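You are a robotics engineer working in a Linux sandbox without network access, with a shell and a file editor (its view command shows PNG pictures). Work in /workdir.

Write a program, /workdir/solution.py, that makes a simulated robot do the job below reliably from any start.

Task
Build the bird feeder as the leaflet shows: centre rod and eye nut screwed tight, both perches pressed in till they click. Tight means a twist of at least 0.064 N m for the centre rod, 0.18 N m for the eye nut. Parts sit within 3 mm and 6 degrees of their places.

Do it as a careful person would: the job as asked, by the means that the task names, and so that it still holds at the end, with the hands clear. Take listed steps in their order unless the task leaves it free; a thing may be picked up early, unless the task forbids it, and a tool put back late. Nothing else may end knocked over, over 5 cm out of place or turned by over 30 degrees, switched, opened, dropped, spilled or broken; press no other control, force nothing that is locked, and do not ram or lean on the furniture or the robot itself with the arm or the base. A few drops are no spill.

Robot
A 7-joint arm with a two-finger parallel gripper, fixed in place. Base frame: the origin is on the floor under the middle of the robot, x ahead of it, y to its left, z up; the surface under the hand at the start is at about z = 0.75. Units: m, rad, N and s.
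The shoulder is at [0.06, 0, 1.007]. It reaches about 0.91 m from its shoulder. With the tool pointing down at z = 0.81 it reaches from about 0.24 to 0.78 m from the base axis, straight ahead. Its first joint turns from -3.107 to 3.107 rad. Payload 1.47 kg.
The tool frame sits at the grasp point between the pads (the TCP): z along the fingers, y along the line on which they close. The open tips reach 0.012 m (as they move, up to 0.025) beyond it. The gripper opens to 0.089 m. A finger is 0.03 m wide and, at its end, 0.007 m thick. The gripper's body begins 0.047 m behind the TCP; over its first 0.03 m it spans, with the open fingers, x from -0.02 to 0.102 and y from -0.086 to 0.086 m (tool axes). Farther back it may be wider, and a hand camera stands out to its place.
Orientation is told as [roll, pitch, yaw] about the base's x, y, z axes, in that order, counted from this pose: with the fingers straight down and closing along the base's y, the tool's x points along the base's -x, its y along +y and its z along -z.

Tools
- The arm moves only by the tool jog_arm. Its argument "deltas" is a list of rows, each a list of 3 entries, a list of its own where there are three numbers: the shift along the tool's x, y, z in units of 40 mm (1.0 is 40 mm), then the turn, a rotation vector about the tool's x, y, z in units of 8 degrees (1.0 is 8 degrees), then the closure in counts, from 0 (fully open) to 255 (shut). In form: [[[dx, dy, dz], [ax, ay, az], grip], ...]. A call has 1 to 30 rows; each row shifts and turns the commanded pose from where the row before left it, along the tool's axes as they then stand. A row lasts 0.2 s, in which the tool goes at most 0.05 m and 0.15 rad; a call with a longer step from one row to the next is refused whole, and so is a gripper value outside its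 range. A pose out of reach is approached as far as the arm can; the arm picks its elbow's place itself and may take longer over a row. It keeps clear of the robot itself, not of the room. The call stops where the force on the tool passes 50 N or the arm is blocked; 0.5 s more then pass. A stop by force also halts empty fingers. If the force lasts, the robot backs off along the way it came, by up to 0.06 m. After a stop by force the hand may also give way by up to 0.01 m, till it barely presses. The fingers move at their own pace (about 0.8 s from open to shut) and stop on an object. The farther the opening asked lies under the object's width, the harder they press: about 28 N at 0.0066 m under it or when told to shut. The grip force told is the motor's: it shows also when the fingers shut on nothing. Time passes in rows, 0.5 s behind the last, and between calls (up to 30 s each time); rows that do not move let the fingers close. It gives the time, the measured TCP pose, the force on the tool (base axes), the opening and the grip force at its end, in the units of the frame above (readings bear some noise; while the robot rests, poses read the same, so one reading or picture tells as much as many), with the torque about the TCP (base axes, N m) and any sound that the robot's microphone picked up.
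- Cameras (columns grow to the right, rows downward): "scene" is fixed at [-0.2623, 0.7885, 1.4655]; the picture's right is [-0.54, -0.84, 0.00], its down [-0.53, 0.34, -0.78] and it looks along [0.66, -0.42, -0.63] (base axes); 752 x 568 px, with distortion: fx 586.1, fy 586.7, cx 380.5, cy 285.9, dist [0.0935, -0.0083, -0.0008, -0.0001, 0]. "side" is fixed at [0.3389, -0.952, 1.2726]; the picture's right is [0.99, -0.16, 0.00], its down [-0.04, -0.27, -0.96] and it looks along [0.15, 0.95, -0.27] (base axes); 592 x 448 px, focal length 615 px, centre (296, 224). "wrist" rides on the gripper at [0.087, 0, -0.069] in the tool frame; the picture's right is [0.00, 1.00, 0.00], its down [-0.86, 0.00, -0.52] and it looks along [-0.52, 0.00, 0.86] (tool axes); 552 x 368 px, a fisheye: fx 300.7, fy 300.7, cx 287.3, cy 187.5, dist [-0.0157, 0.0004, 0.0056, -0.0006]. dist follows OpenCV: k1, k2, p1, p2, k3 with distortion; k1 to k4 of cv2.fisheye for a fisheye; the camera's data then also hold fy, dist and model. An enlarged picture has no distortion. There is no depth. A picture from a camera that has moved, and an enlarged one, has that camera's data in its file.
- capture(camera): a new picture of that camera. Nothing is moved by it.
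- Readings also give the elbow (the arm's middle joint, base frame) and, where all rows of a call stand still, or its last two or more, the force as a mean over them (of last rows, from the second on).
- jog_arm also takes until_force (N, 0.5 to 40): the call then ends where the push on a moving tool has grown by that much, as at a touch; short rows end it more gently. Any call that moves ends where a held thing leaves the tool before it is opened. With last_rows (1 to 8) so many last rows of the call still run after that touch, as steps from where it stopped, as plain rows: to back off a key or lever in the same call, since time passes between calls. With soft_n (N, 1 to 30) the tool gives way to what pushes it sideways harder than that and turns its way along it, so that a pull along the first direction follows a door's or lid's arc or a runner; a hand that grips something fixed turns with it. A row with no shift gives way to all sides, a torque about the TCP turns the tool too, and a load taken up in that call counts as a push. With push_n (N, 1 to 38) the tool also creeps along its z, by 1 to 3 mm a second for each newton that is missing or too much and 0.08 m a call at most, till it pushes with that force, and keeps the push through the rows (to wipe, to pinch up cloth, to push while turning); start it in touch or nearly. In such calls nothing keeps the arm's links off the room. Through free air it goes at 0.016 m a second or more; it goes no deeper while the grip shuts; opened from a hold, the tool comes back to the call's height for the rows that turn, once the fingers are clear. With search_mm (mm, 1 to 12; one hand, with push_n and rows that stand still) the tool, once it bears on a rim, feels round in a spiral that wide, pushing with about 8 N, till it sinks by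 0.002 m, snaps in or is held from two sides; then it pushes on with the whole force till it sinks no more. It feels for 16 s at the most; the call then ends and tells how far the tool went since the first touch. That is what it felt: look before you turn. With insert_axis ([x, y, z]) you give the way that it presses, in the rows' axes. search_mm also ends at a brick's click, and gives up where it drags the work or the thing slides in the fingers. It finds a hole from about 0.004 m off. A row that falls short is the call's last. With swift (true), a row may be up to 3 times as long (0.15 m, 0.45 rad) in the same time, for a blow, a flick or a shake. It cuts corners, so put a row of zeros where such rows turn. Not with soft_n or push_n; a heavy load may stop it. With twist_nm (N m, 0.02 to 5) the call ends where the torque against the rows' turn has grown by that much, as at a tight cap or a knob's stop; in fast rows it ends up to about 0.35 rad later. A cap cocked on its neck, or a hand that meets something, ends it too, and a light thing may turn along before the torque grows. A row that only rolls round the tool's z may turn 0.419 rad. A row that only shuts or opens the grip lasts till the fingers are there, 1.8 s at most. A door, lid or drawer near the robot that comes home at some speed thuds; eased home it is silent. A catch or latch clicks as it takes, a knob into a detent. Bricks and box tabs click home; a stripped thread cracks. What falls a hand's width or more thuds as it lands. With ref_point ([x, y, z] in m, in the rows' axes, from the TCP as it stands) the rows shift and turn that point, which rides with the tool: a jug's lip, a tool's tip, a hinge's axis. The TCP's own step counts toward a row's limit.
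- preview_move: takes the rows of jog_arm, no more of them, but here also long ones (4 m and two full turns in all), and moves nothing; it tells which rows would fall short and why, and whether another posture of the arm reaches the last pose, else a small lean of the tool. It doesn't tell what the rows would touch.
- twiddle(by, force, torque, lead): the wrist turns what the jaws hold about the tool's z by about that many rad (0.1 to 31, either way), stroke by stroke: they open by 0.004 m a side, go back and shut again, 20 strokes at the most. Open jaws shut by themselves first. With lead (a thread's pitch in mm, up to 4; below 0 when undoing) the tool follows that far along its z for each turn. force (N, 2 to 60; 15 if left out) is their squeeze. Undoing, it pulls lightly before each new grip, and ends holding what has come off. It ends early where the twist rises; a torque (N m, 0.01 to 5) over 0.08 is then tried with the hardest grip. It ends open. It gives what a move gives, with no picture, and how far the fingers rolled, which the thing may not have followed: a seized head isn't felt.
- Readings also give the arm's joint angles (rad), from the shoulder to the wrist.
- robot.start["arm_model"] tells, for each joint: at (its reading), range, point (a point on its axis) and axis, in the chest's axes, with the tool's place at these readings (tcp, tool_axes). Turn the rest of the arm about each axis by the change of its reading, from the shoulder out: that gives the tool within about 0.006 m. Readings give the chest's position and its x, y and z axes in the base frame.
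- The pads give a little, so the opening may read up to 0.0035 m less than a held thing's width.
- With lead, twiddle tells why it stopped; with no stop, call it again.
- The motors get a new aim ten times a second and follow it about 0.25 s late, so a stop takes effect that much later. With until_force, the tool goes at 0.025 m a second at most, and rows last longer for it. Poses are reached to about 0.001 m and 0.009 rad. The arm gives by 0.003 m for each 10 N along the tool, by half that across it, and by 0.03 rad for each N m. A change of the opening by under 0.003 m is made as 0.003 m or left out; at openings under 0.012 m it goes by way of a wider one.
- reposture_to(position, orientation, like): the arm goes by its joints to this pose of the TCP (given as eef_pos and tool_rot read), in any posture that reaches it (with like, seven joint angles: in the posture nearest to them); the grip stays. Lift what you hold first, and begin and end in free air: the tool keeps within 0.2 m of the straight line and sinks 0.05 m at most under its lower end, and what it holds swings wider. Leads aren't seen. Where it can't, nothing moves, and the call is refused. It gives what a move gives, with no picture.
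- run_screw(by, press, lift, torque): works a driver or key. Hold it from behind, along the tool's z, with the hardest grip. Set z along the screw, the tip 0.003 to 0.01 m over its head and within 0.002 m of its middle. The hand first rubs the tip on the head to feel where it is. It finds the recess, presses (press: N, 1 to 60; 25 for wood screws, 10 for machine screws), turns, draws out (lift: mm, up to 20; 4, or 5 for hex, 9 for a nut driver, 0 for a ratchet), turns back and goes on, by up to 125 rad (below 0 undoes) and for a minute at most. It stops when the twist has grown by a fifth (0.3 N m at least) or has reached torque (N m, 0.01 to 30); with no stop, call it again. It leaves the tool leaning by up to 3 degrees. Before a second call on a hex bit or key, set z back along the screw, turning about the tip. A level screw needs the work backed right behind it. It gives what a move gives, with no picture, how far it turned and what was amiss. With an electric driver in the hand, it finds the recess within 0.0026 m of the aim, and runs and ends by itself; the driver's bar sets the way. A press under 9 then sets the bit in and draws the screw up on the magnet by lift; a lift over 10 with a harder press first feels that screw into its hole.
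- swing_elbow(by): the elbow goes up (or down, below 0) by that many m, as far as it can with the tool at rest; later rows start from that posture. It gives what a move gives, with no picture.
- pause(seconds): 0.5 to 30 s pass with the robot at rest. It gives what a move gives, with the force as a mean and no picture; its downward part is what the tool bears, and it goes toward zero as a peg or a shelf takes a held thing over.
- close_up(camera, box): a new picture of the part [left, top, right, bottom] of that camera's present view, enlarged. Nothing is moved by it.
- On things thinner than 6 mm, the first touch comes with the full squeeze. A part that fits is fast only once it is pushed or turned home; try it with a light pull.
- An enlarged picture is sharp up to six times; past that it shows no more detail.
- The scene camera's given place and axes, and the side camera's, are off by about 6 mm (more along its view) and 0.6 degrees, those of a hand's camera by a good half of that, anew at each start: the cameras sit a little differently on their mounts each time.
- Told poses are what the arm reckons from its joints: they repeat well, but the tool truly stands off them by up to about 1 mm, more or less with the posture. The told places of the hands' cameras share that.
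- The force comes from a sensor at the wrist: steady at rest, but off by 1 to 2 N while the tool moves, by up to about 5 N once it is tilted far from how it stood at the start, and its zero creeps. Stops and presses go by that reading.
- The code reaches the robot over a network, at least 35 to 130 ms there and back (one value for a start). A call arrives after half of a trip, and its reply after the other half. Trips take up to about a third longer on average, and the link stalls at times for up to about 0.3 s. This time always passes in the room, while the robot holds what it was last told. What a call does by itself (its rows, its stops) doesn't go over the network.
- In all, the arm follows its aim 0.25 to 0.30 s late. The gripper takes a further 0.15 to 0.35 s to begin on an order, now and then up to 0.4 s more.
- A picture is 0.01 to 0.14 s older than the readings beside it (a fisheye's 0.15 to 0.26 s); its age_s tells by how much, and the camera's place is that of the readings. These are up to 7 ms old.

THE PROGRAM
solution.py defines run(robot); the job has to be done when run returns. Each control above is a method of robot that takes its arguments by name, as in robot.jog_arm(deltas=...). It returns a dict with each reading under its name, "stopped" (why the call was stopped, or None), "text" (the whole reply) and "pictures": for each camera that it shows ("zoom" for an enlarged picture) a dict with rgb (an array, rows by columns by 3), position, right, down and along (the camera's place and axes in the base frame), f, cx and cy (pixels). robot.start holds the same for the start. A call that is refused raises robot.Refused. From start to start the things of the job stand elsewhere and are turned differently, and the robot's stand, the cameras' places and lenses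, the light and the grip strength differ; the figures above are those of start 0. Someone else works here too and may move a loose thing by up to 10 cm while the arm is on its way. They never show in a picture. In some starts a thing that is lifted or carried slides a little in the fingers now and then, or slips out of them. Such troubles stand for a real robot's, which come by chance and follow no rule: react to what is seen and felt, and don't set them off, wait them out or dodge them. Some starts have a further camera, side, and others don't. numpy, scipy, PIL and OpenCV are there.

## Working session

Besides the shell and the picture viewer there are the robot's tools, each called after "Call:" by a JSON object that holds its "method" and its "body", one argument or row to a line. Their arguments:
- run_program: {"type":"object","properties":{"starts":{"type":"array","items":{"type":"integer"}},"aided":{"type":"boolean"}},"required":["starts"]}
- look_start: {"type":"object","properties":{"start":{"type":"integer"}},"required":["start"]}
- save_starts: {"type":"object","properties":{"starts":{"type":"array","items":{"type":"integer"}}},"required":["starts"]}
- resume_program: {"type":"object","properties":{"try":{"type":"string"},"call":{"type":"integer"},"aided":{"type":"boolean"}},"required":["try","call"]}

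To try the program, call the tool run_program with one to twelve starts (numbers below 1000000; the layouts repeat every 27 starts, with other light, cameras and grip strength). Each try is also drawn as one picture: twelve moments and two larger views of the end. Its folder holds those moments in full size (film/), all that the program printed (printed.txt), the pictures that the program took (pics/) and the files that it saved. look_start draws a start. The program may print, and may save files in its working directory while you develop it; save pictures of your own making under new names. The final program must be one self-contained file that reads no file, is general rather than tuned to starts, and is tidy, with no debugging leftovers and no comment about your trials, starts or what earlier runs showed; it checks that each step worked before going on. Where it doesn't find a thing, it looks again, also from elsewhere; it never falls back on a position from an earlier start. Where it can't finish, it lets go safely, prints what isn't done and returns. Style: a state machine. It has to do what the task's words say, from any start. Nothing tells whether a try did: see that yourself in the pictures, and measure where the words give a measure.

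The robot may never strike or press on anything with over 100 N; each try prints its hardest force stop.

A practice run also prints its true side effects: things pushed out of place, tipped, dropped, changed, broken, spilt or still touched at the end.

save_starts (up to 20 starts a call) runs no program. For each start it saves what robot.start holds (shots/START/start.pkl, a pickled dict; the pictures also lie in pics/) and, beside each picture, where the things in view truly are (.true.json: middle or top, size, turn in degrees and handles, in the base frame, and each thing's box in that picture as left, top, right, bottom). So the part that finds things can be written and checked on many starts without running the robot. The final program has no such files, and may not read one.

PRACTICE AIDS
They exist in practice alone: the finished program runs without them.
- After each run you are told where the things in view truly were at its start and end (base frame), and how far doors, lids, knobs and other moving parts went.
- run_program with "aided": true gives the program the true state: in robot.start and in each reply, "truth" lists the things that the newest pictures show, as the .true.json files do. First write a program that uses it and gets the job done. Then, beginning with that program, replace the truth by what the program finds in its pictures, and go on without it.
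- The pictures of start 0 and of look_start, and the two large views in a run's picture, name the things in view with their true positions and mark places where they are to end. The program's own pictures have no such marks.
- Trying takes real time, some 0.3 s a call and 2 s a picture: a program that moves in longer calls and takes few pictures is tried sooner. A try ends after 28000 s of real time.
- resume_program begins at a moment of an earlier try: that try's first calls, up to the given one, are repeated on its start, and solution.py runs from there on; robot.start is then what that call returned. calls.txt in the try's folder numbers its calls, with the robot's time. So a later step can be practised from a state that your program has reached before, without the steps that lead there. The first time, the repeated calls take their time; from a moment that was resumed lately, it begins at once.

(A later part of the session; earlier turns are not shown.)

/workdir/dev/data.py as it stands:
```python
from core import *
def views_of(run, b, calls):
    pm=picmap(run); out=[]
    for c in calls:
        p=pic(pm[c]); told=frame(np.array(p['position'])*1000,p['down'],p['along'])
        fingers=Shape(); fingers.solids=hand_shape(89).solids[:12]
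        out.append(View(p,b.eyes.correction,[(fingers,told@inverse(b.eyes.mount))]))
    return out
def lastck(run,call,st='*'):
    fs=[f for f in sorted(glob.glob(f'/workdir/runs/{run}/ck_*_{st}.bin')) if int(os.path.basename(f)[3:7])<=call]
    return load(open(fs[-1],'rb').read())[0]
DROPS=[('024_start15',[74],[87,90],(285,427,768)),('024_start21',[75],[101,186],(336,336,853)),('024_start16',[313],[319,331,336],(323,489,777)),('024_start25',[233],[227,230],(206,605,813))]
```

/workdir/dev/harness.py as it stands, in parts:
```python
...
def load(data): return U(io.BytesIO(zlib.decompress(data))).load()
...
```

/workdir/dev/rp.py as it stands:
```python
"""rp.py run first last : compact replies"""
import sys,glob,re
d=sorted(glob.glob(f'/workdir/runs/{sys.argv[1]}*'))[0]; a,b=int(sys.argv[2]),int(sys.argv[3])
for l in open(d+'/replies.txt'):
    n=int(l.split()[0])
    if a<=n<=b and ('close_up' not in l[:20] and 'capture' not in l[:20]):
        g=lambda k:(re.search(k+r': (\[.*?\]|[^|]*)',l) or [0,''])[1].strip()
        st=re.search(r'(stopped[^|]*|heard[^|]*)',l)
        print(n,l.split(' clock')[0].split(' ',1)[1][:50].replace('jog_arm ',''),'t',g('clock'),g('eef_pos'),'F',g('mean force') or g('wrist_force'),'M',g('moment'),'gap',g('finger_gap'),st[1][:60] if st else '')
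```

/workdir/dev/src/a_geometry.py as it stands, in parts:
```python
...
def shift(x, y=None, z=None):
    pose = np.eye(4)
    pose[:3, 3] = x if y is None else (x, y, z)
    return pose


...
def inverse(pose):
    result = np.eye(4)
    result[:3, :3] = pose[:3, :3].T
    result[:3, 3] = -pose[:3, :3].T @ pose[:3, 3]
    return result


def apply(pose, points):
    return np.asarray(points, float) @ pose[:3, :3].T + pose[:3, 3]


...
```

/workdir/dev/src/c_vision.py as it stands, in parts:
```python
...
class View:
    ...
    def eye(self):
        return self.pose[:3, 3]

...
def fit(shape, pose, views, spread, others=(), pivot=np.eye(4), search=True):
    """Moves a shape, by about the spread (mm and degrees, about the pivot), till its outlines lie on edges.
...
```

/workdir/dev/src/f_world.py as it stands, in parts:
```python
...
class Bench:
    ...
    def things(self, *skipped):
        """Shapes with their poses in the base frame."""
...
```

View /workdir/runs/027_start21/film.png

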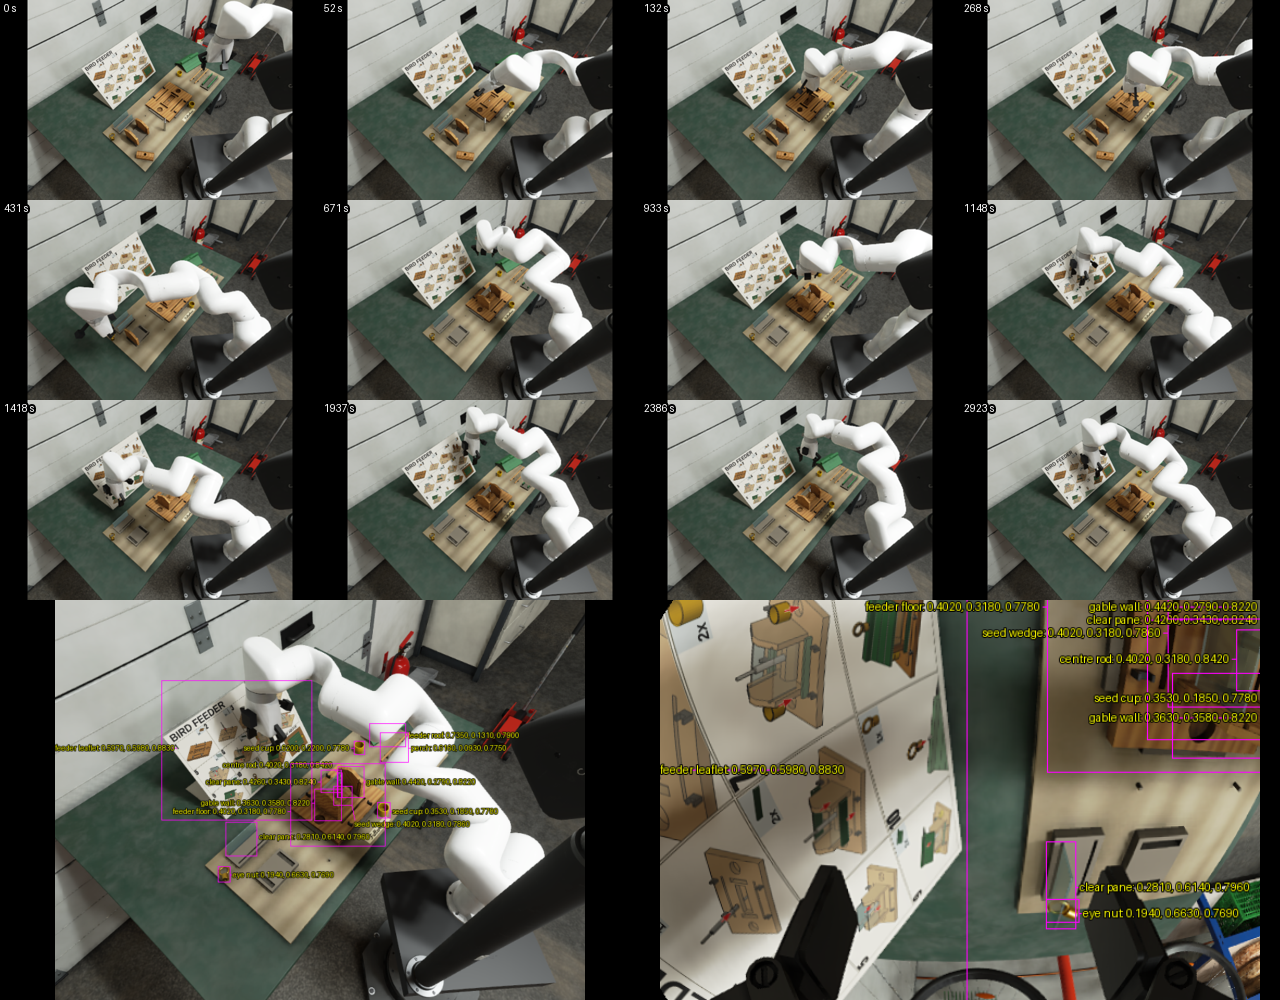

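```bash
cd /workdir/dev; sed -n 150,342p src/b_shapes.py
```

```text
def spare_grips(across, width, points, holds=SCANT, cost=2.0):
    """Grips from all round on points, of which the first are the best, for a part that lies awkwardly.

    Each hold gives a depth, how far aside, and a cost.
    """
    return [grip._replace(spare=True) for rank, point in enumerate(points) for lean in range(0, 360, 15)
            for depth, aside, more in holds
            for grip in grips(across, width, point, lean, depth, aside, cost + 0.4 * rank + more)]


class Kind:
    """A sort of part: its shape and colour, the turns that leave it alike, how it rests, and its grips.

    A round part has an axis. A mark tells apart two poses with the same outline. A part that can't stand on its
    end by itself has nooks on the board that hold it up.
    """

    def __init__(self, shape, colour, twins, rests, grips, axis=None, mark=None, nooks=()):
        self.shape, self.colour, self.twins, self.offered = shape, colour, twins, grips
        self.plain_grips = [grip for grip in grips if not grip.spare]
        self.rests = [raised(rest, -apply(rest, shape.corners)[:, 2].min()) for rest in rests]
        self.axis, self.mark, self.nooks = axis, mark, nooks

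    def grips(self):
        """The plain grips, and those of the spare ones in which nothing but the pads comes near the part."""
        return [grip for grip in self.offered if not grip.spare
                or hand_shape(round(grip.width + 4)).room(self.shape, inverse(grip.pose), 1.0) >= 1.0]

    def headings(self, rest, count):
        """A resting pose turned about the vertical, in all the ways that differ."""
        poses = []
        for pose in turns_about(Z, count):
            if not any(self.error(pose @ rest, other)[1] < 0.01 for other in poses):
                poses.append(pose @ rest)
        return poses

    def error(self, pose, place):
        """How far the part's middle is from that of a place, and how much it is turned from it."""
        likeness = max(np.trace(place[:3, :3].T @ pose[:3, :3] @ twin[:3, :3]) for twin in self.twins)
        distance = np.linalg.norm(apply(pose, self.shape.centre) - apply(place, self.shape.centre))
        return distance, np.arccos(np.clip((likeness - 1) / 2, -1, 1))

    def squared(self, pose):
        """The same pose, with a round part rolled so that its y is level."""
        if self.axis is None:
            return pose
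        return pose @ turn(self.axis * np.arctan2(-pose[2, 1], pose[2, :3] @ np.cross(self.axis, Y)))


def turns_about(axis, count):
    return [turn(axis * 2 * np.pi * k / count) for k in range(count)]


def slab_twins(height):
    return [about(height / 2 * Z, np.pi * axis) for axis in (0 * X, Z, X, Y)]


def on_end(slot, yaw, length, height, leans):
    """The nook of a slab that stands on its end in a slot; it is let go at the first lean and sinks to the second."""
    upright = shift(-height / 2, 0, length / 2) @ turn(Y * rad(90))
    return Stop(*(shift(*slot) @ turn(Z * rad(yaw)) @ turn(-X * rad(lean)) @ upright for lean in leans))


UPRIGHT, ON_SIDE, ON_END = np.eye(4), turn(X * rad(90)), turn(-Y * rad(90))

ROD = Kind(rod_shape(), "grey", turns_about(Z, 24), [UPRIGHT, ON_SIDE],
           grips(Y, 12, (0, 0, 80)) + spare_grips(Y, 12, np.outer((60, 78, 42, 95, 25), Z)), axis=Z)

WEDGE_RESTS = [UPRIGHT, ON_END, ON_SIDE, turn(X * rad(124.6)), DOWN]
WEDGE = Kind(wedge_shape(), "wood", turns_about(Z, 2), WEDGE_RESTS, joined(
    [corner_grips(Y, 36, (x, 0, 6.5), lean, cost=x / 60) for x in (22, 30, 37) for lean in (15, 25, 35, 45)]
    + [grips(Y, 36, (x, 0, 6), cost=x / 40) for x in (0, 25)]
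    + [grips(Y, 36, (x, 0, 14), lean, depth=6, cost=1) for x, lean in ((24, 70), (24, 90), (24, 135), (0, 180))]
    + [grips(Z, 36, (x, 0, 18), side * lean, depth=depth, cost=1)
       for side in SIDES for x, lean, depth in ((-24, 45, 4), (-24, 60, 4), (0, 90, 2), (0, 90, 8))]
    + [spare_grips(Y, 36, [(0, 0, 11), (20, 0, 11), (36, 0, 11)], FULL),
       spare_grips(Z, 36, [(14, 0, 18), (34, 0, 18)], FULL)]))

GABLE_RESTS = [UPRIGHT, DOWN, ON_END, inverse(ON_END)] + [turn(X * rad(tilt)) for tilt in (90, -90, 149.8, -149.8)]
GROOVES = Mark(HALF_TURN, X, *(np.array([(6, side * y, z) for z in range(35, 86, 5) for side in SIDES for y in ys])
                               for ys in ((33, 34, 35), (27, 29, 39, 41))))
GABLE = Kind(gable_shape(), "wood", [UPRIGHT], GABLE_RESTS, joined(
    [grips(X, 12, (0, y, z), lean, cost=abs(y) / 60 + (z - 80) / 30)
     for y in (-18, 0, 18) for z in (80, 86, 92) for lean in (-20, 0, 20)]
    + [grips(X, 12, (0, y, z), lean, cost=2) for y in (-15, 0, 15) for z in (66, 78) for lean in (-40, -30, 30, 40)]
    + [spare_grips(X, 12, [(0, 0, 55), *ring((0, 0, 55), 28, X, 8)], FULL[:1]),
       spare_grips(Y, 60, [(0, 0, 3), (0, 0, 6), (3, 0, 5), (-3, 0, 5)])]), mark=GROOVES)

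PANE = Kind(Shape().box(0, 0, 0, 107, 3, 60), "blue", slab_twins(60), [ON_SIDE], joined(
    [corner_grips(Y, 3, (x, 0, z), lean, cost=abs(x) / 60 + (z - 40) / 20 + 2 * (lean > 36))
     for x in (0, 14, 22, 28) for z in (40, 45, 50) for lean in (0, 12, 24, 36, 48)]
    + [spare_grips(Y, 3, [(0, 0, 30), (20, 0, 30), (0, 0, 48), (40, 0, 30), (25, 0, 48), (42, 0, 48)], FULL[:1]),
       spare_grips(Z, 60, [(x, y, 30) for x in (0, 18, 36) for y in (0, 1.1)])]),
    nooks=[on_end((x, 59 * np.cos(rad(yaw)), 6), yaw, 107, 60, (6, 15)) for x in (0, -25, 25) for yaw in (0, 180)])

TROUGH = Kind(Shape().box(0, 0, 0, 124, 6, 28), "green", slab_twins(28), [UPRIGHT, ON_SIDE], joined(
    [grips(Y, 6, (x, 0, 10 + 16 * np.sin(rad(lean))), lean, cost=(x - 66) / 4)
     for x in (66, 68, 70) for lean in (15, 20, 25, 30)]
    + [spare_grips(Y, 6, [(x, 0, z) for x in (0, 25, 50) for z in (14, 20)], FULL),
       spare_grips(Z, 28, [(x, y, 14) for x in (0, 22, 44) for y in (0, 2.4)])]),
    nooks=[on_end((x, -10, 4), yaw, 124, 28, (10, 28)) for x in (-255, -335) for yaw in (90, -90)])

MOUTH = Mark(shift(0, 0, 32) @ DOWN, Z, np.concatenate([ring(32 * Z, radius) for radius in (4, 8, 12)]),
             ring(32 * Z, 15.5))
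CUP = Kind(cup_shape(), "gold", turns_about(Z, 24), [UPRIGHT, ON_SIDE, DOWN], joined(
    [grips(Y, 34, (0, 0, 14))]
    + [corner_grips(Y, 34, (x, 0, 11.5), lean, cost=0.3)
       for x, lean in ((15, 15), (13, 28), (11, 36), (8, 45), (5, 54), (3, 62))]
    + [grips(Y, 34, (0, 0, 16), lean, depth=depth) for lean, depth in ((90, 9), (135, 4), (180, 4))]
    + [grips(Z, 32, (0, 0, 16), depth=9, cost=0.5), spare_grips(Y, 34, np.outer((16, 24, 8), Z), FULL)]),
    axis=Z, mark=MOUTH)

PERCH = Kind(Shape().cylinder(-85 * X, 85 * X, 4.5), "wood",
             [half @ roll for half in turns_about(Z, 2) for roll in turns_about(X, 36)], [UPRIGHT],
             grips(Y, 9, (0, 0, 0), depth=6) + grips(Y, 9, (0, 0, 0), depth=3.5, cost=1)
             + spare_grips(Y, 9, np.outer((0, 25, 50, 72), X)), axis=X)
FINGERTIPS = grips(X, 0, (0, 0, 0), depth=-4.5) + grips(Y, 0, (0, 0, 0), depth=-4.5, cost=2)

ROOF = Kind(roof_shape(), "green", turns_about(Z, 2), [UPRIGHT, ON_END, turn(-X * rad(138))], [
    grip._replace(skew=about(41.5 * Z, X * rad(skew)))
    for x in (0, 20, 40, 60) for lean in (0, 12, 24, 36) for skew in (0, -7, 7, -14, 14)
    for grip in corner_grips(Y, 16, (x, 0, 41.5), lean, cost=x / 40 + abs(skew) / 2)]
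    + spare_grips(Y, 16, [(x, 0, 48) for x in (0, 35, 68)], FULL[1:])
    + spare_grips((0, 0.504, 0.864), 5.6, [(x, 45, 14.4) for x in (0, 30, -30, 62, -62)], FULL))

NUT_RESTS = [UPRIGHT, turn(X * rad(102.5)), ON_SIDE] + [ON_SIDE @ turn(Z * rad(side * 27)) for side in SIDES]
NUT = Kind(nut_shape(), "gold", turns_about(Z, 2), NUT_RESTS, joined(
    [grips(Y, 5.6, (0, 0, 19))]
    + [grips(X, 32.8, (0, 0, 30.3), lean, depth=edge, aside=edge - 16, cost=5 - edge)
       for lean in (35, 42, 50, 58, 65) for edge in (3.2, 4, 5)]
    + [grips((np.cos(roll), np.sin(roll), 0), 18, (0, 0, -3), 90, depth=depth, cost=7 - depth)
       for roll in rad([-15, 0, 15]) for depth in (7, 4)]
    + [spare_grips(across, 18, [8 * Z], [(7, 0, 0), *SCANT[1:5]]) for across in ring((0, 0, 0), 1, count=12)[:6]]
    + [spare_grips(X, 32.8, [30.3 * Z], SCANT[:5]), spare_grips(Y, 5.6, [30.3 * Z], FULL),
       spare_grips(Z, 46.7, [23.35 * Z], SCANT[:2] + SCANT[3:5] + [(5, side * 7, 0.7) for side in SIDES])]))


class Part:
    """One part: where it is to end, and where it is thought to be, both in the board's frame.

    On its way down it can first touch at `entry` above its place, and it is let go at `release` above it.
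    A part with a thread is tight at `twist`, in N m. In a seat it can tilt by about `sway` degrees round its x.
    """

    def __init__(self, name, kind, place, entry, release=0.0, rack=None, twist=0.0):
        self.name, self.kind, self.shape = name, kind, kind.shape
        self.place, self.release, self.rim, self.twist = place, release, entry - release, twist
        self.pose = self.rack = rack
        self.fast = not twist and kind is not PERCH
        self.sway = 0.1 if kind is TROUGH else 3.0
        self.fitted = self.doubted = False
        self.fumbled = []

    def offset(self):
        return apply(self.pose, self.shape.centre) - apply(self.place, self.shape.centre)

    def near(self, pose, seat):
        """Whether a pose is about that of a seat, which is the part's place or its rack."""
        return seat is not None and np.less(self.kind.error(pose, seat), (20, np.inf if self.twist else rad(12))).all()

    def seated(self):
        return self.near(self.pose, self.place) or self.near(self.pose, self.rack)

    def engaged(self):
        """Whether it has been put on its thread or its clips."""
        return np.linalg.norm(self.offset()[:2]) < 4 and self.offset()[2] < self.release + 3

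    def sits(self):
        distance, angle = self.kind.error(self.pose, self.place)
        return distance < 2.4 and angle < rad(5)


def kit():
    """The parts in the leaflet's order."""
    return [Part("centre rod", ROD, shift(0, 0, 6.5), 15, 6, rack=shift(-175, -105, 0), twist=0.064),
            Part("seed wedge", WEDGE, shift(0, 0, 6), 147, 7),
            Part("first gable wall", GABLE, shift(56, 0, 6) @ HALF_TURN, 12, rack=shift(-255, -10, 4) @ HALF_TURN),
            Part("second gable wall", GABLE, shift(-56, 0, 6), 12, rack=shift(-335, -10, 4)),
            Part("first pane", PANE, shift(0, 34, 32), 69, rack=shift(-295, 83, 4)),
            Part("second pane", PANE, shift(0, -34, 32), 69, rack=shift(-295, 123, 4)),
            Part("first trough board", TROUGH, shift(0, 59, 6), 12, 5, rack=shift(300, -95, 4)),
            Part("second trough board", TROUGH, shift(0, -59, 6), 12, 5, rack=shift(300, -135, 4)),
            Part("first seed cup", CUP, shift(94, 0, 6), 12, 1),
            Part("second seed cup", CUP, shift(-94, 0, 6), 12, 1),
            Part("first perch", PERCH, shift(0, 84.2, 30.5), 6.5, 3.5, rack=shift(310, -9, 12.5)),
            Part("second perch", PERCH, shift(0, -84.2, 30.5), 6.5, 3.5, rack=shift(310, -45, 12.5)),
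            Part("roof", ROOF, shift(0, 0, 82.3), 38),
            Part("eye nut", NUT, shift(0, 0, 139.5), 14, 6, twist=0.18)]
```

```bash
cd /workdir/dev; sed -n 1,150p src/b_shapes.py; sed -n 120,224p src/c_vision.py
```

```text
# ----------------------------------------------------------------------------------------------
# The kit and the gripper. The board's frame lies on its top, under the middle of the feeder floor;
# x points to the rack of the trough boards. A part's frame lies in the middle of its foot.
# ----------------------------------------------------------------------------------------------
FLOOR_TOP = 18.0
TABLE_TOP = -12.0
TABLE_EDGE = -204.0
GROOVE_LIP = 97.8
WIDE_OPEN = 88.8
SIDES = (-1, 1)
DOWN = turn(np.pi * Y)
HALF_TURN = turn(np.pi * Z)
PADS = shift(10 * Z)


def floor_shape():
    shape = Shape().box(0, 0, 0, 240, 190, FLOOR_TOP, drawn=False)
    shape.loop(rectangle(0, 0, FLOOR_TOP, 240.6, 190.6)).loop(rectangle(0, 0, FLOOR_TOP, 88.4, 36.4))
    for side in SIDES:
        shape.loop(rectangle(side * 56, 0, FLOOR_TOP, 12.4, 60.4))
        shape.loop(rectangle(0, side * 59, FLOOR_TOP, 124.4, 6.4))
        shape.loop(ring((side * 94, 0, FLOOR_TOP), 17.2, count=36))
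    return shape


def fittings_shape():
    """The racks, rests, pegs and fences on the board, and the clips on the floor."""
    shape = Shape().box(-295, -10, 0, 106, 75, 15.3).box(-295, 103, 0, 122, 58, 13.5).box(300, -115, 0, 138, 58, 11)
    shape.box(-175, 40, 0, 5, 5, 8, drawn=False).box(-175, -105, 0, 5, 5, 15, drawn=False)
    for side in SIDES:
        shape.loop(rectangle(-295 + side * 40, -10, 15.3, 12.9, 60.8)).loop(rectangle(-295, 103 + side * 20, 13.5, 109.5, 4))
        shape.loop(rectangle(300, -115 + side * 20, 11, 126, 7))
    for side in SIDES:
        shape.box(side * 127, 0, 0, 11.6, 113.6, 8.3).box(0, side * 102, 0, 144, 11.6, 8.3)
        for other in SIDES:
            shape.box(side * 50, other * 84.2, FLOOR_TOP, 5.5, 15.9, 14)
            shape.box(310 + side * 50, -27 + other * 18, 0, 6, 17, 14, drawn=False)
    return shape


def leaflet_shape():
    """The leaflet on its easel, with the middle of its foot as origin."""
    top = 300 * np.array([0, np.sin(rad(30)), np.cos(rad(30))])
    face = np.array([(-211, 0, 0), (211, 0, 0), top + 211 * X, top - 211 * X])
    return Shape().loop(face).hull(face, face[2:] * (1, 1.3, 0))


def rod_shape():
    shape = Shape().cylinder((0, 0, 0), (0, 0, 105), 5.9).cylinder((0, 0, 105), (0, 0, 146), 3, ends=False)
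    return shape.loop(ring((0, 0, 147), 2.25, count=12))


def across_y(x, profile):
    """The outline, at this x, of which the profile gives the half with y above zero."""
    return [(x, y, z) for y, z in profile] + [(x, -y, z) for y, z in profile[::-1]]


def wedge_shape():
    return Shape().prism(across_y(-44, [(18, 0), (18, 21.5), (8, 36)]), 88 * X).loop(ring((0, 0, 36), 6.5))


def gable_shape():
    shape = Shape().prism(across_y(-6, [(45, 12), (45, 86.5), (8, 108)]), 12 * X).box(0, 0, 0, 12, 60, 12)
    for side in SIDES:
        shape.loop(np.array([(6, side * y, z) for y, z in [(32.15, 25.4), (35.85, 25.4), (35.85, 91.8), (32.15, 94)]]))
    return shape


def cup_shape():
    return Shape().cylinder((0, 0, 0), (0, 0, 32), 17).loop(ring((0, 0, 32), 15, count=32))


def roof_shape():
    shape = Shape().box(0, 0, 33, 164, 16, 24, drawn=False).loop(rectangle(0, 0, 57, 164, 16))
    for side in SIDES:
        plate = [(8, 39.2), (64, 6.7), (63.6, 0), (8, 32.8)]
        shape.prism([(-82, side * y, z) for y, z in plate], 164 * X)
        shape.lines += [((end * 82, side * 8, 39.2), (end * 82, side * 8, 57)) for end in SIDES]
    return shape.loop(ring((0, 0, 57), 3.4, count=12))


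def nut_shape():
    shape = Shape().cylinder((0, 0, 0), (0, 0, 16), 9)
    bends = ring((0, 0, 30.3), 13.6, Y, 12)
    for a, b in zip(bends, np.roll(bends, 1, axis=0)):
        shape.cylinder(a, b, 2.8, ends=False)
    return shape.loop(ring((0, 0, 0), 3, count=12))


def tip_depth(gap):
    """How far the finger tips reach beyond the tool's origin."""
    return np.sqrt(55 ** 2 - (gap / 2 - 9) ** 2) - 30.1


@functools.cache
def hand_shape(gap):
    """The gripper with its camera and the wrist, in the tool's frame."""
    shape = Shape()
    swing = turn(-X * (np.arcsin((gap / 2 - 9) / 55) + np.arcsin(9 / 55)))
    finger, knuckle = shift(0, gap / 2, tip_depth(gap)), shift(0, 35, -91) @ swing
    links = [(finger, 16, [(0, 0), (6.3, 0), (6.3, -39), (0, -39)]),
             (finger, 8, [(6, -6), (13.2, -8.3), (13.2, -40), (6, -40)]),
             (finger, 14, [(5, -40), (14, -41), (16.5, -44), (16.5, -52), (5, -52)]),
             (finger, 10, [(11, -41), (13, -41), (25, -55), (32, -57), (32, -67), (20, -67)]),
             (knuckle, 6, [(-14, 58), (16, 55), (17, 49), (7, 0), (-7, 0)]),
             (shift(0, 20, -76) @ swing, 14, [(-14, 54), (-4, 54), (6, 0), (-6, 0)])]
    for pose, half_width, profile in links:
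        outline = apply(pose, [(-half_width, y, z) for y, z in profile])
        for side in SIDES:
            shape.prism(outline * (1, side, 1), 2 * half_width * X, drawn=False)
    shape.hull(rectangle(4.5, 0, -47, 49, 104), rectangle(0, 0, -155, 74, 104))
    shape.box(-43.5, 0, -120, 23, 60, 40, drawn=False)
    shape.hull(rectangle(92, 0, -66, 34, 26), rectangle(92, 0, -100, 34, 26), rectangle(37, 0, -122, 6, 26))
    shape.hull(ring((0, 0, -155), 54, count=8), ring((0, 0, -215), 54, count=8))
    return shape.hull(ring((0, 0, -215), 54, count=8), ring((0, 0, -250), 90, count=8), ring((0, 0, -330), 90, count=8))


FLOOR, FITTINGS, LEAFLET = floor_shape(), fittings_shape(), leaflet_shape()
BOARD = Shape().box(0, -5, TABLE_TOP, 820, 330, -TABLE_TOP)
BOARD.lines += [((x, TABLE_EDGE, TABLE_TOP), (x + 200, TABLE_EDGE, TABLE_TOP)) for x in range(-600, 600, 200)]


Grip = collections.namedtuple("Grip", "pose width cost point skew spare", defaults=[np.eye(4), False])
Mark = collections.namedtuple("Mark", "about facing hollow rim")
Stop = collections.namedtuple("Stop", "put settled")


def joined(lists):
    return [item for items in lists for item in items]


def grips(across, width, point, lean=0, depth=0.0, aside=0.0, cost=0.0):
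    """The two tool poses, in a part's frame, whose pads close along `across` on a point.

    The point lies `depth` behind the tips and `aside` off the pads' middle. Without lean (degrees), the
    fingers point down the part's z, or along its x if they close along z.
    """
    upright = frame(point, across, -Z if abs(across[2]) < 0.5 else X)
    pose = upright @ turn(Y * rad(lean)) @ shift(aside, 0, depth - tip_depth(width))
    return [Grip(pose, width, cost, point), Grip(pose @ HALF_TURN, width, cost, point)]


def corner_grips(across, width, corner, lean, cost=0.0):
    """Grips by the place of the pads' lowest corner, or without lean by the middle of their tips."""
    return grips(across, width, corner, lean, aside=16 * np.sign(lean), cost=cost)


FULL = [(9, 0, 0), (4.5, 0, 1)]
SCANT = FULL + [(2, 0, 3)] + [(depth, side * (16 - depth), 8 / depth) for depth in (3.5, 2.3, 1.5) for side in SIDES]

        self.points, self.pixels, index = points[keep], pixels[keep], index[keep]
        along = ends[index, 1] - ends[index, 0]
        length = np.linalg.norm(along, axis=1, keepdims=True) + 1e-9
        self.worth = np.minimum(length[:, 0] / self.SPACING, 1.0)
        along /= length
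        self.across = along[:, ::-1] * (1, -1)
        self.slopes = np.zeros((len(index), 6))
        for k, step in enumerate(np.diag([0.01] * 3 + [1e-4] * 3)):
            moved = view.project(apply(nudged(pose, step, pivot), self.points))
            self.slopes[:, k] = ((moved - self.pixels) * self.across).sum(1) / step[k]
        self.strength = self.scan(view, along) if len(index) else np.zeros((0, 2 * span + 1))

    def scan(self, view, along):
        steps = np.arange(-self.span - 1, self.span + 2)[None, :, None]
        profile = 0
        for side in (-2.5, 0, 2.5):
            where = ((self.pixels + side * along)[:, None] + steps * self.across[:, None]).astype(np.float32)
            profile += cv2.remap(view.tones, where, None, cv2.INTER_LINEAR, borderMode=cv2.BORDER_REPLICATE) / 3
        change = (profile[:, 2:] - profile[:, :-2]) / 2
        grey = change.mean(2, keepdims=True)
        return np.sqrt(grey[..., 0] ** 2 + 4 * ((change - grey) ** 2).mean(2))

    def peaks(self):
        """For each scan, how much of an edge each pixel is, from 0 to 1."""
        strength = np.pad(self.strength, ((0, 0), (1, 1)), mode="edge")
        top = (self.strength > strength[:, :-2]) & (self.strength >= strength[:, 2:])
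        return top * self.strength ** 2 / (self.strength ** 2 + self.FAINT ** 2) * self.worth[:, None]

    def nearest(self, width):
        """The offset of the edge that each scan meets near its middle, and its weight."""
        peaks = self.peaks()
        steps = np.arange(-self.span, self.span + 1)
        best = np.clip((peaks * self.strength ** 0.5 * np.exp(-0.5 * (steps / width) ** 2)).argmax(1),
                       1, 2 * self.span - 1)
        rows = np.arange(len(best))
        low, mid, high = (self.strength[rows, best + k] for k in (-1, 0, 1))
        fine = np.clip(0.5 * (low - high) / np.minimum(low - 2 * mid + high, -1e-9), -0.5, 0.5)
        return steps[best] + fine, peaks[rows, best]


def search_edges(probes, spread, tries=2500):
    """The motion within the spread that puts the most scans on an edge."""
    span = probes[0].span
    peaks = np.concatenate([probe.peaks() for probe in probes])
    slopes = np.concatenate([probe.slopes for probe in probes])
    thin = len(peaks) // 500 + 1
    peaks, slopes = np.pad(peaks[::thin], ((0, 0), (1, 1))), slopes[::thin]
    rows = np.arange(len(peaks))
    chance = np.random.default_rng(0)
    moves, scale, blur = np.zeros((1, 6)), 0.5, max(span / 9, 1.2)
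    while True:
        blurred = gaussian_filter1d(peaks, blur, axis=1, mode="constant") * blur * 2.5
        blurred = np.tanh(1.3 * blurred)
        blurred[:, [0, -1]] = 0
        fresh = moves[chance.integers(len(moves), size=tries)] + chance.normal(size=(tries, 6)) * spread * scale
        moves = np.concatenate([moves, np.clip(fresh, -1.3 * spread, 1.3 * spread)])
        columns = np.clip(np.rint(moves @ slopes.T).astype(int) + span + 1, 0, 2 * span + 2)
        score = blurred[rows, columns].mean(1) - 0.008 * ((moves / (spread + 1e-9)) ** 2).sum(1)
        moves = moves[np.argsort(-score)[:20]]
        scale, blur, tries = scale * 0.4, max(blur * 0.6, 1.2), 800
        if scale < 0.02:
            return moves[0]


def fit(shape, pose, views, spread, others=(), pivot=np.eye(4), search=True):
    """Moves a shape, by about the spread (mm and degrees, about the pivot), till its outlines lie on edges.

    Returns the pose, the share of the visible outline that found an edge, and the length of that outline.
    """
    spread = np.concatenate([spread[:3], rad(spread[3:])])
    start = pose
    if not views:
        return Sighting(pose, 0.0, 0.0)
    if search:
        probes = [Probes(shape, pose, view, others, 2, pivot) for view in views]
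        sway = np.concatenate([np.linalg.norm(probe.slopes * spread, axis=1) for probe in probes])
        if len(sway) < 10:
            return Sighting(pose, 0.0, 0.0)
        span = int(np.clip(np.percentile(sway, 90) * 1.1, 5, 110))
        probes = [Probes(shape, pose, view, others, span, pivot) for view in views]
        pose = nudged(pose, search_edges(probes, spread), pivot)
    stiffness = 1 / (spread + 1e-6) ** 2
    for width in (3.0, 2.0, 1.5, 1.2, 1.2):
        probes = [Probes(shape, pose, view, others, 6, pivot) for view in views]
        if sum(len(probe.points) for probe in probes) < 10:
            return Sighting(pose, 0.0, 0.0)
        offsets, weights = np.concatenate([probe.nearest(width) for probe in probes], axis=1)
        slopes = np.concatenate([probe.slopes for probe in probes])
        step = settle(slopes, offsets, weights, 0.6 * width, stiffness, difference(start @ pivot, pose @ pivot))
        pose = nudged(pose, step, pivot)
    found = weights * np.exp(-0.5 * ((offsets - slopes @ step) / 1.5) ** 2)
    length = sum(probe.worth.sum() for probe in probes)
    return Sighting(pose, found.sum() / length, length)


def settle(slopes, offsets, weights, width, stiffness, strayed):
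    """The step that best explains the offsets, heedless of outliers and drawn back to where it began."""
    step = np.zeros(len(stiffness))
    for _ in range(4):
        trust = weights / (1 + ((offsets - slopes @ step) / width) ** 2) ** 2
        step = np.linalg.solve(slopes.T * trust @ slopes + np.diag(stiffness),
                               slopes.T * trust @ offsets - stiffness * strayed)
    return step
```

```bash
cd /workdir/dev; cat > t31.py <<'E'
from data import *
# share of an absent part in its place, in the views of the previous check
import collections
res=collections.defaultdict(list)
for run in sys.argv[1:]:
    for f in sorted(glob.glob(f'/workdir/runs/{run}/ck_*_choose.bin'))[1:-1]:
        b=load(open(f,'rb').read())[0]; part=next((p for p in b.bench.parts if not p.fitted),None)
        if part is None: continue
        views=[v for v in b.views if v.eye[2]<1200]
        pose=b.bench.board@part.place; c=apply(pose,part.shape.centre)
        s=fit(part.shape,pose,views,(1,1,1.5,2,2,2),b.bench.things(part),inverse(pose)@shift(c))
        res[part.name].append((round(float(s.share),2),round(float(s.length))))
for k,v in res.items(): print(k,v)
E
python t31.py 027_start1 027_start2 027_start5 027_start9 027_start22 027_start23 027_start25
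```

```text
seed wedge [(0.29, 225), (0.45, 131), (0.26, 162), (0.36, 206), (0.28, 152), (0.21, 157), (0.28, 232)]
first gable wall [(0.25, 274), (0.33, 85), (0.3, 91), (0.14, 253), (0.16, 46), (0.08, 45), (0.19, 210)]
second gable wall [(0.2, 193), (0.34, 21), (0.2, 54), (0.26, 236), (0.2, 21), (0.2, 27), (0.39, 199)]
first pane [(0.35, 78), (0.44, 79), (0.39, 83), (0.25, 69), (0.47, 78), (0.33, 79), (0.37, 98)]
second pane [(0.36, 91), (0.57, 48), (0.39, 50), (0.35, 100), (0.44, 50), (0.54, 49), (0.39, 93)]
first trough board [(0.0, 0), (0.0, 0), (0.0, 0), (0.0, 0), (0.0, 0), (0.0, 0), (0.19, 25)]
second trough board [(0.31, 28), (0.0, 0), (0.0, 0), (0.19, 21), (0.0, 0), (0.0, 0), (0.4, 32)]
first seed cup [(0.41, 54), (0.0, 0), (0.0, 0), (0.0, 0), (0.0, 0), (0.0, 0), (0.0, 0)]
second seed cup [(0.0, 0), (0.0, 0), (0.0, 0), (0.34, 72), (0.0, 0), (0.0, 0), (0.39, 68)]
first perch [(0.0, 0), (0.0, 0), (0.0, 0), (0.4, 54), (0.0, 0), (0.0, 0), (0.48, 50)]
second perch [(0.0, 0), (0.0, 0), (0.0, 0), (0.0, 0), (0.0, 0), (0.0, 0), (0.0, 0)]
roof [(0.3, 235), (0.2, 134), (0.23, 144), (0.25, 237), (0.21, 133), (0.18, 140), (0.3, 255)]
eye nut [(0.27, 109), (0.33, 69), (0.26, 65), (0.23, 110), (0.25, 62), (0.17, 63), (0.19, 112)]
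```

```bash
cd /workdir/dev; awk '/\[6[23][0-9]\]/{p=1} p' /workdir/runs/027_start9/trace.txt | head -60 | cut -c1-200; echo; awk '/\[7[89][0-9]\]/{p=1} p' /workdir/runs/027_start22/trace.txt | head -40 | cut -c1-200; head -30 /workdir/runs/027_start25/trace.txt | cut -c1-200
```

```text
    [625] t=991 take roof
    plan 3.65 True False 16 [ 0.   0.  41.5] [ 0.  0. -1.] 7.00 [0.   0.09 1.  ] [0. 0. 1.]
    hover 0.19 [ 1.22  0.37  0.04  0.03 -0.02 -1.66]
    SETBACK it has moved
    [629] t=1000 recover roof
    [631] t=1002 locate roof
    close [(1859, 1.02, 0.87), (1853, 1.02, 0.87), (1846, 1.02, 0.87)]
    moved [ -2.49  77.74   7.21   0.19  -0.06 178.38] TRUE [-0.4  0.5 -1.3] tilt 5/5
    SETBACK it has moved
    [637] t=1015 recover roof
    [639] t=1021 locate roof
    close [(2051, 1.14, 0.87), (2011, 1.11, 0.87), (1268, 0.92, 0.66)]
    moved [ 0.28  0.31  0.53  0.1  -0.19  0.02] TRUE [-0.2  0.7 -1.9] tilt 5/5
    [646] t=1038 take roof
    [646] t=1038 shove roof
    NOTE shove [-24.17 -87.73   0.08] [ 0.3   0.17 -0.94] [341.76 258.82  48.32]
    shoved [ 0.4 -0.6  0.9] None
    [653] t=1086 locate roof
    close [(2245, 1.26, 0.86), (1408, 1.02, 0.66), (1253, 0.95, 0.64)]
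    moved [-4.61 -2.14 -0.75 -0.09  0.01 -3.45] TRUE [-0.  -0.3 -0.9] tilt 5/5
    [660] t=1100 take roof
    plan 3.62 True False 16 [ 0.   0.  41.5] [ 0.  0. -1.] 7.00 [ 0.   -0.09  1.  ] [0. 0. 1.]
    hover 0.81 [ 0.09 -0.16  0.09  0.09 -0.06 -0.02]
    gap 17.20 [ 0.4  -0.49  1.9 ] [-0.08  0.05 -0.75  0.03  0.1   0.14] None
    [667] t=1118 lift roof
    in hand 0.72 0.72 829.63 [-0.   -0.06 -0.41] [-0.6  -0.   -0.99 -0.    0.38 -0.  ] TRUE [-0.6 -0.3 -0.2] tilt 1/2
    [672] t=1121 carry roof
    [676] t=1129 line_up roof
    floor 0.98 102.00 [ 0.38 -0.02 -0.06 -0.    0.01 -0.19]
    in hand 0.82 0.82 876.84 [ 0.    0.   -0.52] [-0.03 -0.   -0.4  -0.   -0.19 -0.  ] TRUE [-0.1 -0.   0.2] tilt 1/0
    [681] t=1130 lower roof
    down -0.25 [-0.88  0.83 -0.25  0.37 -0.07  0.18] [ 0.4 -0.7  1.2] 16.00 stopped in row 14: t
    [682] t=1135 release roof
    [684] t=1138 check roof
    floor 0.83 127.02 [ 0.24 -0.19  0.05 -0.   -0.01  0.01]
    check 3 0.86 1138.14 [-0.93  0.49 -0.24 -0.07 -0.02 -0.02] TRUE [-1.3  0.1  0.2] tilt 0/0
    [691] t=1152 choose roof
    [691] t=1152 locate eye nut
    close [(405, 1.35, 0.67), (395, 1.32, 0.66), (381, 1.33, 0.7)]
    moved [ -0.69  -0.15   0.18   0.82   0.11 179.89] TRUE [-1.2 -0.1 -0. ] tilt 102/102
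    [701] t=1169 take eye nut
    plan 8.34 False False 32.80 [ 0.   0.  30.3] [ 0.    0.67 -0.74] 0.00 [ 0.   -0.98 -0.22] [0. 0. 1.]
    hover 0.77 [-0.19 -0.31 -0.08 -0.01  0.05 -0.31]
    gap 32.80 [ 0.25 -0.99  1.1 ] [ 0.69 -0.54  0.26  0.1   0.01 -0.17] None
    [707] t=1188 lift eye nut
    in hand 0.78 0.78 116.94 [ 0.   -0.04 -0.41] [ 0.34  0.   -0.3   0.   -0.2  -0.  ] TRUE [-0.8 -0.3  0.3] tilt 102/102
    [712] t=1191 carry eye nut
    [715] t=1201 line_up eye nut
    in hand 0.82 0.81 141.51 [-0.01 -0.41 -0.42] [ 0.58  0.   -1.53  0.    0.5  -0.  ] TRUE [-0.5  0.1  0.1] tilt 1/0
    [719] t=1202 set_down eye nut
    set 1.28 [-0.07 -1.22  1.29  0.07  0.25  0.09] [ 0.2 -0.7  1.3] 32.80 stopped in row 18: t
    [722] t=1210 locate eye nut
    close [(352, 0.99, 0.79), (352, 0.99, 0.79), (325, 0.99, 0.8)]
    moved [ 0.96 -0.07  0.96 -0.17 -0.13  0.65] TRUE [-0.9 -0.4  0.1] tilt 0/0
    [731] t=1226 take eye nut
    plan 0.00 True False 5.60 [ 0  0 19] [ 0.  0. -1.] 0.00 [ 0. -0.  1.] [-0. -0.  1.]
    hover 0.79 [-0.42 -0.04  0.13 -0.06 -0.28  0.2 ]
    gap 6.00 [ 0.27 -0.66  0.88] [ 0.12 -0.36 -0.27  0.16  0.08 -0.05] None
    [737] t=1238 lift eye nut
    in hand 0.73 0.74 76.99 [ 0.01  0.01 -0.47] [-0.52 -0.    0.72 -0.    0.1  -0.  ] TRUE [-0.7  0.1 -0.3] tilt 0/0

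    [780] t=1218 take eye nut
    plan 9.13 False False 32.80 [ 0.   0.  30.3] [ 0.    0.91 -0.42] 0.00 [-0.   -0.98 -0.22] [0. 0. 1.]
    hover 0.64 [-0.06 -0.06 -0.21 -0.03 -0.03  0.41]
    gap 32.80 [-0.52 -0.5   0.23] [-0.83 -0.17  0.27 -0.08  0.11  0.07] None
    [786] t=1236 lift eye nut
    in hand 0.79 0.80 95.45 [ 0.   -0.28 -0.56] [-0.88 -0.    0.45  0.    0.29 -0.  ] TRUE [-0.9  0.   0.2] tilt 102/103
    [791] t=1239 carry eye nut
    [795] t=1251 line_up eye nut
    in hand 0.72 0.73 119.41 [ 0.    0.01 -0.3 ] [-1.95 -0.    1.37  0.    0.85  0.  ] TRUE [-0.7 -0.   0.2] tilt 1/0
    [799] t=1252 set_down eye nut
    set 28.80 [ 0.03  0.22 28.8  -0.39 -0.04 -0.12] [-0.3 -0.6 -0.5] 32.80 
    SETBACK the arm does not reach its aim
    [803] t=1264 recover eye nut
    [805] t=1268 locate eye nut
    close [(299, 1.74, 0.76), (297, 1.75, 0.75), (262, 1.63, 0.78)]
    moved [ -0.49  12.63  12.29 -99.78 -27.42  22.02] TRUE [-1.2 -0.5 -0.2] tilt 102/103
    SETBACK it has moved
    [815] t=1284 recover eye nut
    [817] t=1289 locate eye nut
    close [(366, 1.22, 0.67), (363, 1.21, 0.67), (363, 1.21, 0.67)]
    moved [  0.15   0.05   0.13  -1.05   0.07 179.9 ] TRUE [-1.1 -0.4 -0.1] tilt 102/103
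    [823] t=1299 take eye nut
    plan 8.31 False False 32.80 [ 0.   0.  30.3] [ 0.    0.85 -0.53] 0.00 [-0.   -0.98 -0.22] [0. 0. 1.]
    hover 0.59 [-0.32  0.48 -0.16 -0.08  0.22 -0.12]
    gap 32.80 [-0.5  -0.39  0.68] [-0.32  0.39  0.28 -0.16 -0.18  0.15] None
    [829] t=1312 lift eye nut
    in hand 0.82 0.82 131.81 [-0.   -0.32 -0.56] [ 0.18 -0.   -0.81  0.    1.    0.  ] TRUE [-1.8 -0.2 -0.2] tilt 102/103
    [834] t=1315 carry eye nut
    [837] t=1325 line_up eye nut
    in hand 0.75 0.77 98.33 [ 0.02  0.01 -0.34] [-0.57  0.    0.63  0.    0.51  0.  ] TRUE [-1.5 -0.4  0.6] tilt 1/0
    [841] t=1326 set_down eye nut
    set -0.12 [-0.69  0.38 -0.12 -0.16  0.23  0.02] [-0.7 -0.9  1.1] 32.80 stopped in row 18: t
    [844] t=1334 locate eye nut
    close [(350, 0.95, 0.82), (340, 0.92, 0.82), (328, 0.97, 0.83)]
    moved [  -0.86    0.72   -0.11   -0.22    0.32 -176.65] TRUE [-0.4 -0.3  0.8] tilt 0/0
    [854] t=1350 take eye nut
    plan 0.00 True False 5.60 [ 0  0 19] [ 0.  0. -1.] 0.00 [-0.  0.  1.] [-0. -0.  1.]
    hover 0.79 [ 0.15  0.3  -0.15 -0.05 -0.   -0.62]
    gap 5.90 [-0.34 -0.78  0.43] [ 0.46  0.07 -0.2   0.1  -0.04 -0.26] None
    [860] t=1362 lift eye nut
    [0] t=0 find_board 
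    [0] t=0 calibrate 
    SETBACK the floor is not seen well enough
    [20] t=28 recover 
    [22] t=31 find_board 
    [22] t=31 calibrate 
    [40] t=57 touch_floor 
    calibrated 0.10 [403.27 388.68 762.11] [ 1.69  0.26  2.96 -0.13 -0.11  0.25]
    [46] t=70 survey 
    racks [0.62, 0.46]
    room scene 0.60 488.89 [ 8.88 12.95  2.9  -0.15 -0.54 -0.05]
    room side 0.94 336.94 [ 5.17  0.46  1.55  0.13 -0.13  0.29]
    leaflet [-53.65 245.01 -11.63]
    find roof [640.36 296.06 790.85] 2802.04 1.41 0.87
    find seed wedge [ 30.11 536.6  780.13] 498.87 1.25 0.83
    find first seed cup [590.04 427.63 779.91] 661.85 1.23 0.83
    find second seed cup [415.39 171.76 778.09] 206.98 0.52 0.83
    find eye nut [ 61.96 608.25 769.3 ] 268.54 1.38 0.87
    [66] t=92 choose 
    [66] t=92 locate centre rod
    seen at 0.84 0.84 [-0.05  0.11  0.32  0.06  0.01  0.  ]
    moved [ 0.93 -0.58  0.31  0.03 -0.01  0.  ] TRUE [-0.  -0.6 -0.2] tilt 0/0
    [75] t=136 take centre rod
    plan 0.00 True False 12 [ 0  0 80] [ 0.  0. -1.] 0.00 [-0. -0.  1.] [-0. -0.  1.]
    hover 0.85 [-0.19 -0.34  0.14 -0.05 -0.07 -0.01]
    gap 11.50 [ 0.1  -0.11  0.24] [-0.07  0.34 -0.09 -0.03  0.25 -0.  ] None
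    [80] t=147 lift centre rod
    in hand 0.64 0.68 194.55 [ 0.02 -0.03 -0.04] [ 2.76 -0.   -2.93  0.   -0.53 -0.  ] TRUE [-0.6  0.2 -0.4] tilt 0/0
    [85] t=150 carry centre rod
    [89] t=156 line_up centre rod
```

```bash
cd /workdir/dev; python rp.py 027_start22 791 803 | cut -c1-420; echo; grep -n "^79[2-9] \|^80[0-3] " /workdir/runs/027_start22/replies.txt | cut -c1-700 | sed -n '9,11p'; awk '/\[4[0-9]\]/{p=1} p' /workdir/runs/027_start22/trace.txt | head -30 | cut -c1-200
```

```text
792 {} 30 t 1246.2 [0.0731, 0.4461, 0.8564] F [-0.4, -0.4, -0.5] M [0.04, 0.0, -0.06] gap 0.0328 
793 {} 2 t 1247.5 [0.0742, 0.4461, 0.8543] F [-0.2, -0.4, -0.5] M [0.03, 0.01, -0.05] gap 0.0328 
794 {} 1 t 1249.6 [0.0735, 0.4454, 0.8311] F [-0.3, -0.6, -0.6] M [0.05, 0.01, -0.05] gap 0.0328 
795 {'until_force': 5} 4 t 1250.9 [0.074, 0.4449, 0.8206] F [-0.2, -0.4, -0.3] M [0.02, 0.01, -0.03] gap 0.0328 
796 {} 2 t 1252.0 [0.0739, 0.445, 0.8208] F [-0.17, -0.49, -0.35] M [0.03, 0.01, -0.03] gap 0.0328 
800 {'until_force': 2.5} 27 t 1258.8 [0.074, 0.445, 0.8181] F [-0.3, -0.6, -0.5] M [0.04, 0.01, -0.05] gap 0.0328 
801 {} 1 t 1260.0 [0.074, 0.445, 0.8181] F [-0.24, -0.49, -0.19] M [0.06, 0.01, -0.04] gap 0.0416 
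802 {} 5 t 1262.5 [0.0737, 0.4455, 0.8469] F [-0.2, -0.4, -0.1] M [0.06, 0.01, -0.03] gap 0.0416 
803 {} 6 t 1264.1 [0.0738, 0.4445, 0.8208] F [-0.1, -0.5, 0.1] M [0.03, 0.01, -0.03] gap 0.0416 

800:800 jog_arm {'until_force': 2.5} 27 clock: 1258.8 | eef_pos: [0.074, 0.445, 0.8181] | tool_rot: [-0.01, 1.131, -1.582] | wrist_force: [-0.3, -0.6, -0.5] | moment: [0.04, 0.01, -0.05] | finger_gap: 0.0328 | grip_force: 27.3 | joint angles: [-0.257, -0.309, 1.883, 2.756, 3.056, 0.843, -2.786] | elbow: [-0.0279, 0.0752, 1.2809] | joints allow a turn about the tool's z of: [5.934, 0.0] | chest position: [-0.0, 0.0001, 1.0069] | chest axes: [[1.0, 0.0, 0.0], [0.0, 1.0, 0.0], [0.0, 0.0, 1.0]]
801:801 jog_arm {} 1 clock: 1260.0 | eef_pos: [0.074, 0.445, 0.8181] | tool_rot: [-0.01, 1.131, -1.582] | wrist_force: [-0.2, -0.5, -0.1] | mean force: [-0.24, -0.49, -0.19] | moment: [0.06, 0.01, -0.04] | finger_gap: 0.0416 | grip_force: 0.1 | joint angles: [-0.257, -0.309, 1.883, 2.756, 3.056, 0.843, -2.786] | elbow: [-0.0279, 0.0752, 1.2809] | joints allow a turn about the tool's z of: [5.934, 0.0] | chest position: [-0.0, 0.0001, 1.0069] | chest axes: [[1.0, 0.0, 0.0], [0.0, 1.0, 0.0], [0.0, 0.0, 1.0]]
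802:802 jog_arm {} 5 clock: 1262.5 | eef_pos: [0.0737, 0.4455, 0.8469] | tool_rot: [-0.01, 1.131, -1.582] | wrist_force: [-0.2, -0.4, -0.1] | moment: [0.06, 0.01, -0.03] | finger_gap: 0.0416 | grip_force: 0.0 | joint angles: [0.112, -0.29, 1.506, 2.758, 3.014, 0.737, -2.761] | elbow: [-0.0258, 0.0431, 1.2891] | joints allow a turn about the tool's z of: [6.109, 0.0] | chest position: [-0.0, 0.0001, 1.0069] | chest axes: [[1.0, 0.0, 0.0], [0.0, 1.0, 0.0], [0.0, 0.0, 1.0]]
    [45] t=64 choose 
    [45] t=64 locate centre rod
    seen at 0.81 0.81 [ 0.05  0.04  0.1   0.02 -0.05 -0.  ]
    moved [ 0.09  0.02  0.12  0.02 -0.02 -0.  ] TRUE [-0.3  0.1 -0.1] tilt 0/0
    [54] t=108 take centre rod
    plan 0.00 True False 12 [ 0  0 80] [ 0.  0. -1.] 0.00 [-0.  0.  1.] [-0. -0.  1.]
    hover 0.31 [-1.81  0.28  0.02  0.08  0.02  0.  ]
    SETBACK the fingers met something
    [59] t=117 recover centre rod
    [62] t=121 locate centre rod
    seen at 0.85 0.85 [-0.02  0.06  0.21  0.02 -0.01 -0.  ]
    moved [ 0.1  -0.22  0.31  0.02 -0.01 -0.  ] TRUE [ 0.3 -0.3 -0.4] tilt 0/0
    [68] t=129 take centre rod
    plan 0.00 True False 12 [ 0  0 80] [ 0.  0. -1.] 0.00 [0. 0. 1.] [ 0. -0.  1.]
    hover 0.81 [-0.05 -0.02  0.07 -0.14 -0.03 -0.01]
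    gap 11.70 [-0.47 -0.1  -0.03] [ 0.44  0.14 -0.01  0.15  0.01  0.17] None
    [74] t=141 lift centre rod
    in hand 0.85 0.85 222.26 [ 0.   -0.07 -0.13] [ 0.04 -0.    0.25  0.   -0.06  0.  ] TRUE [ 1.   0.  -0.5] tilt 0/0
    [79] t=144 carry centre rod
    [82] t=149 line_up centre rod
    floor 0.96 455.00 [ 0.09  0.12  0.26  0.01  0.01 -0.03]
    in hand 0.81 0.80 209.08 [ 0.   -0.07 -0.09] [ 0.54 -0.   -0.44 -0.   -0.19  0.  ] TRUE [-0.1  0.1  0.2] tilt 0/0
    [87] t=150 lower centre rod
    down -0.16 [ 0.06 -0.45 -0.16  0.01 -0.15  0.02] [-1.4 -0.8  2.4] 11.70 
    [88] t=153 centre_grip centre rod
    [88] t=153 screw centre rod
    stroke 1 1.489 [0.03, -0.03, 0.0] -1.66 [-0.4  -0.74 -1.66 -0.1  -0.1   1.57] [-0.3  0.1  0.1] 11.70 
    stroke 2 1.491 [0.02, -0.05, 0.02] -1.76 [-0.61 -0.95 -1.76 -0.1  -0.1   2.2 ] [-0.4 -0.2 -0.2] 11.70 
    stroke 12 1.306 [-0.01, -0.06, -0.06] -5.96 [ 0.07 -1.19 -5.96  0.01 -0.39 14.29] [-1.2  0.   0. ] 11.70 stopped in row 16: t
    [138] t=274 tighten centre rod
```

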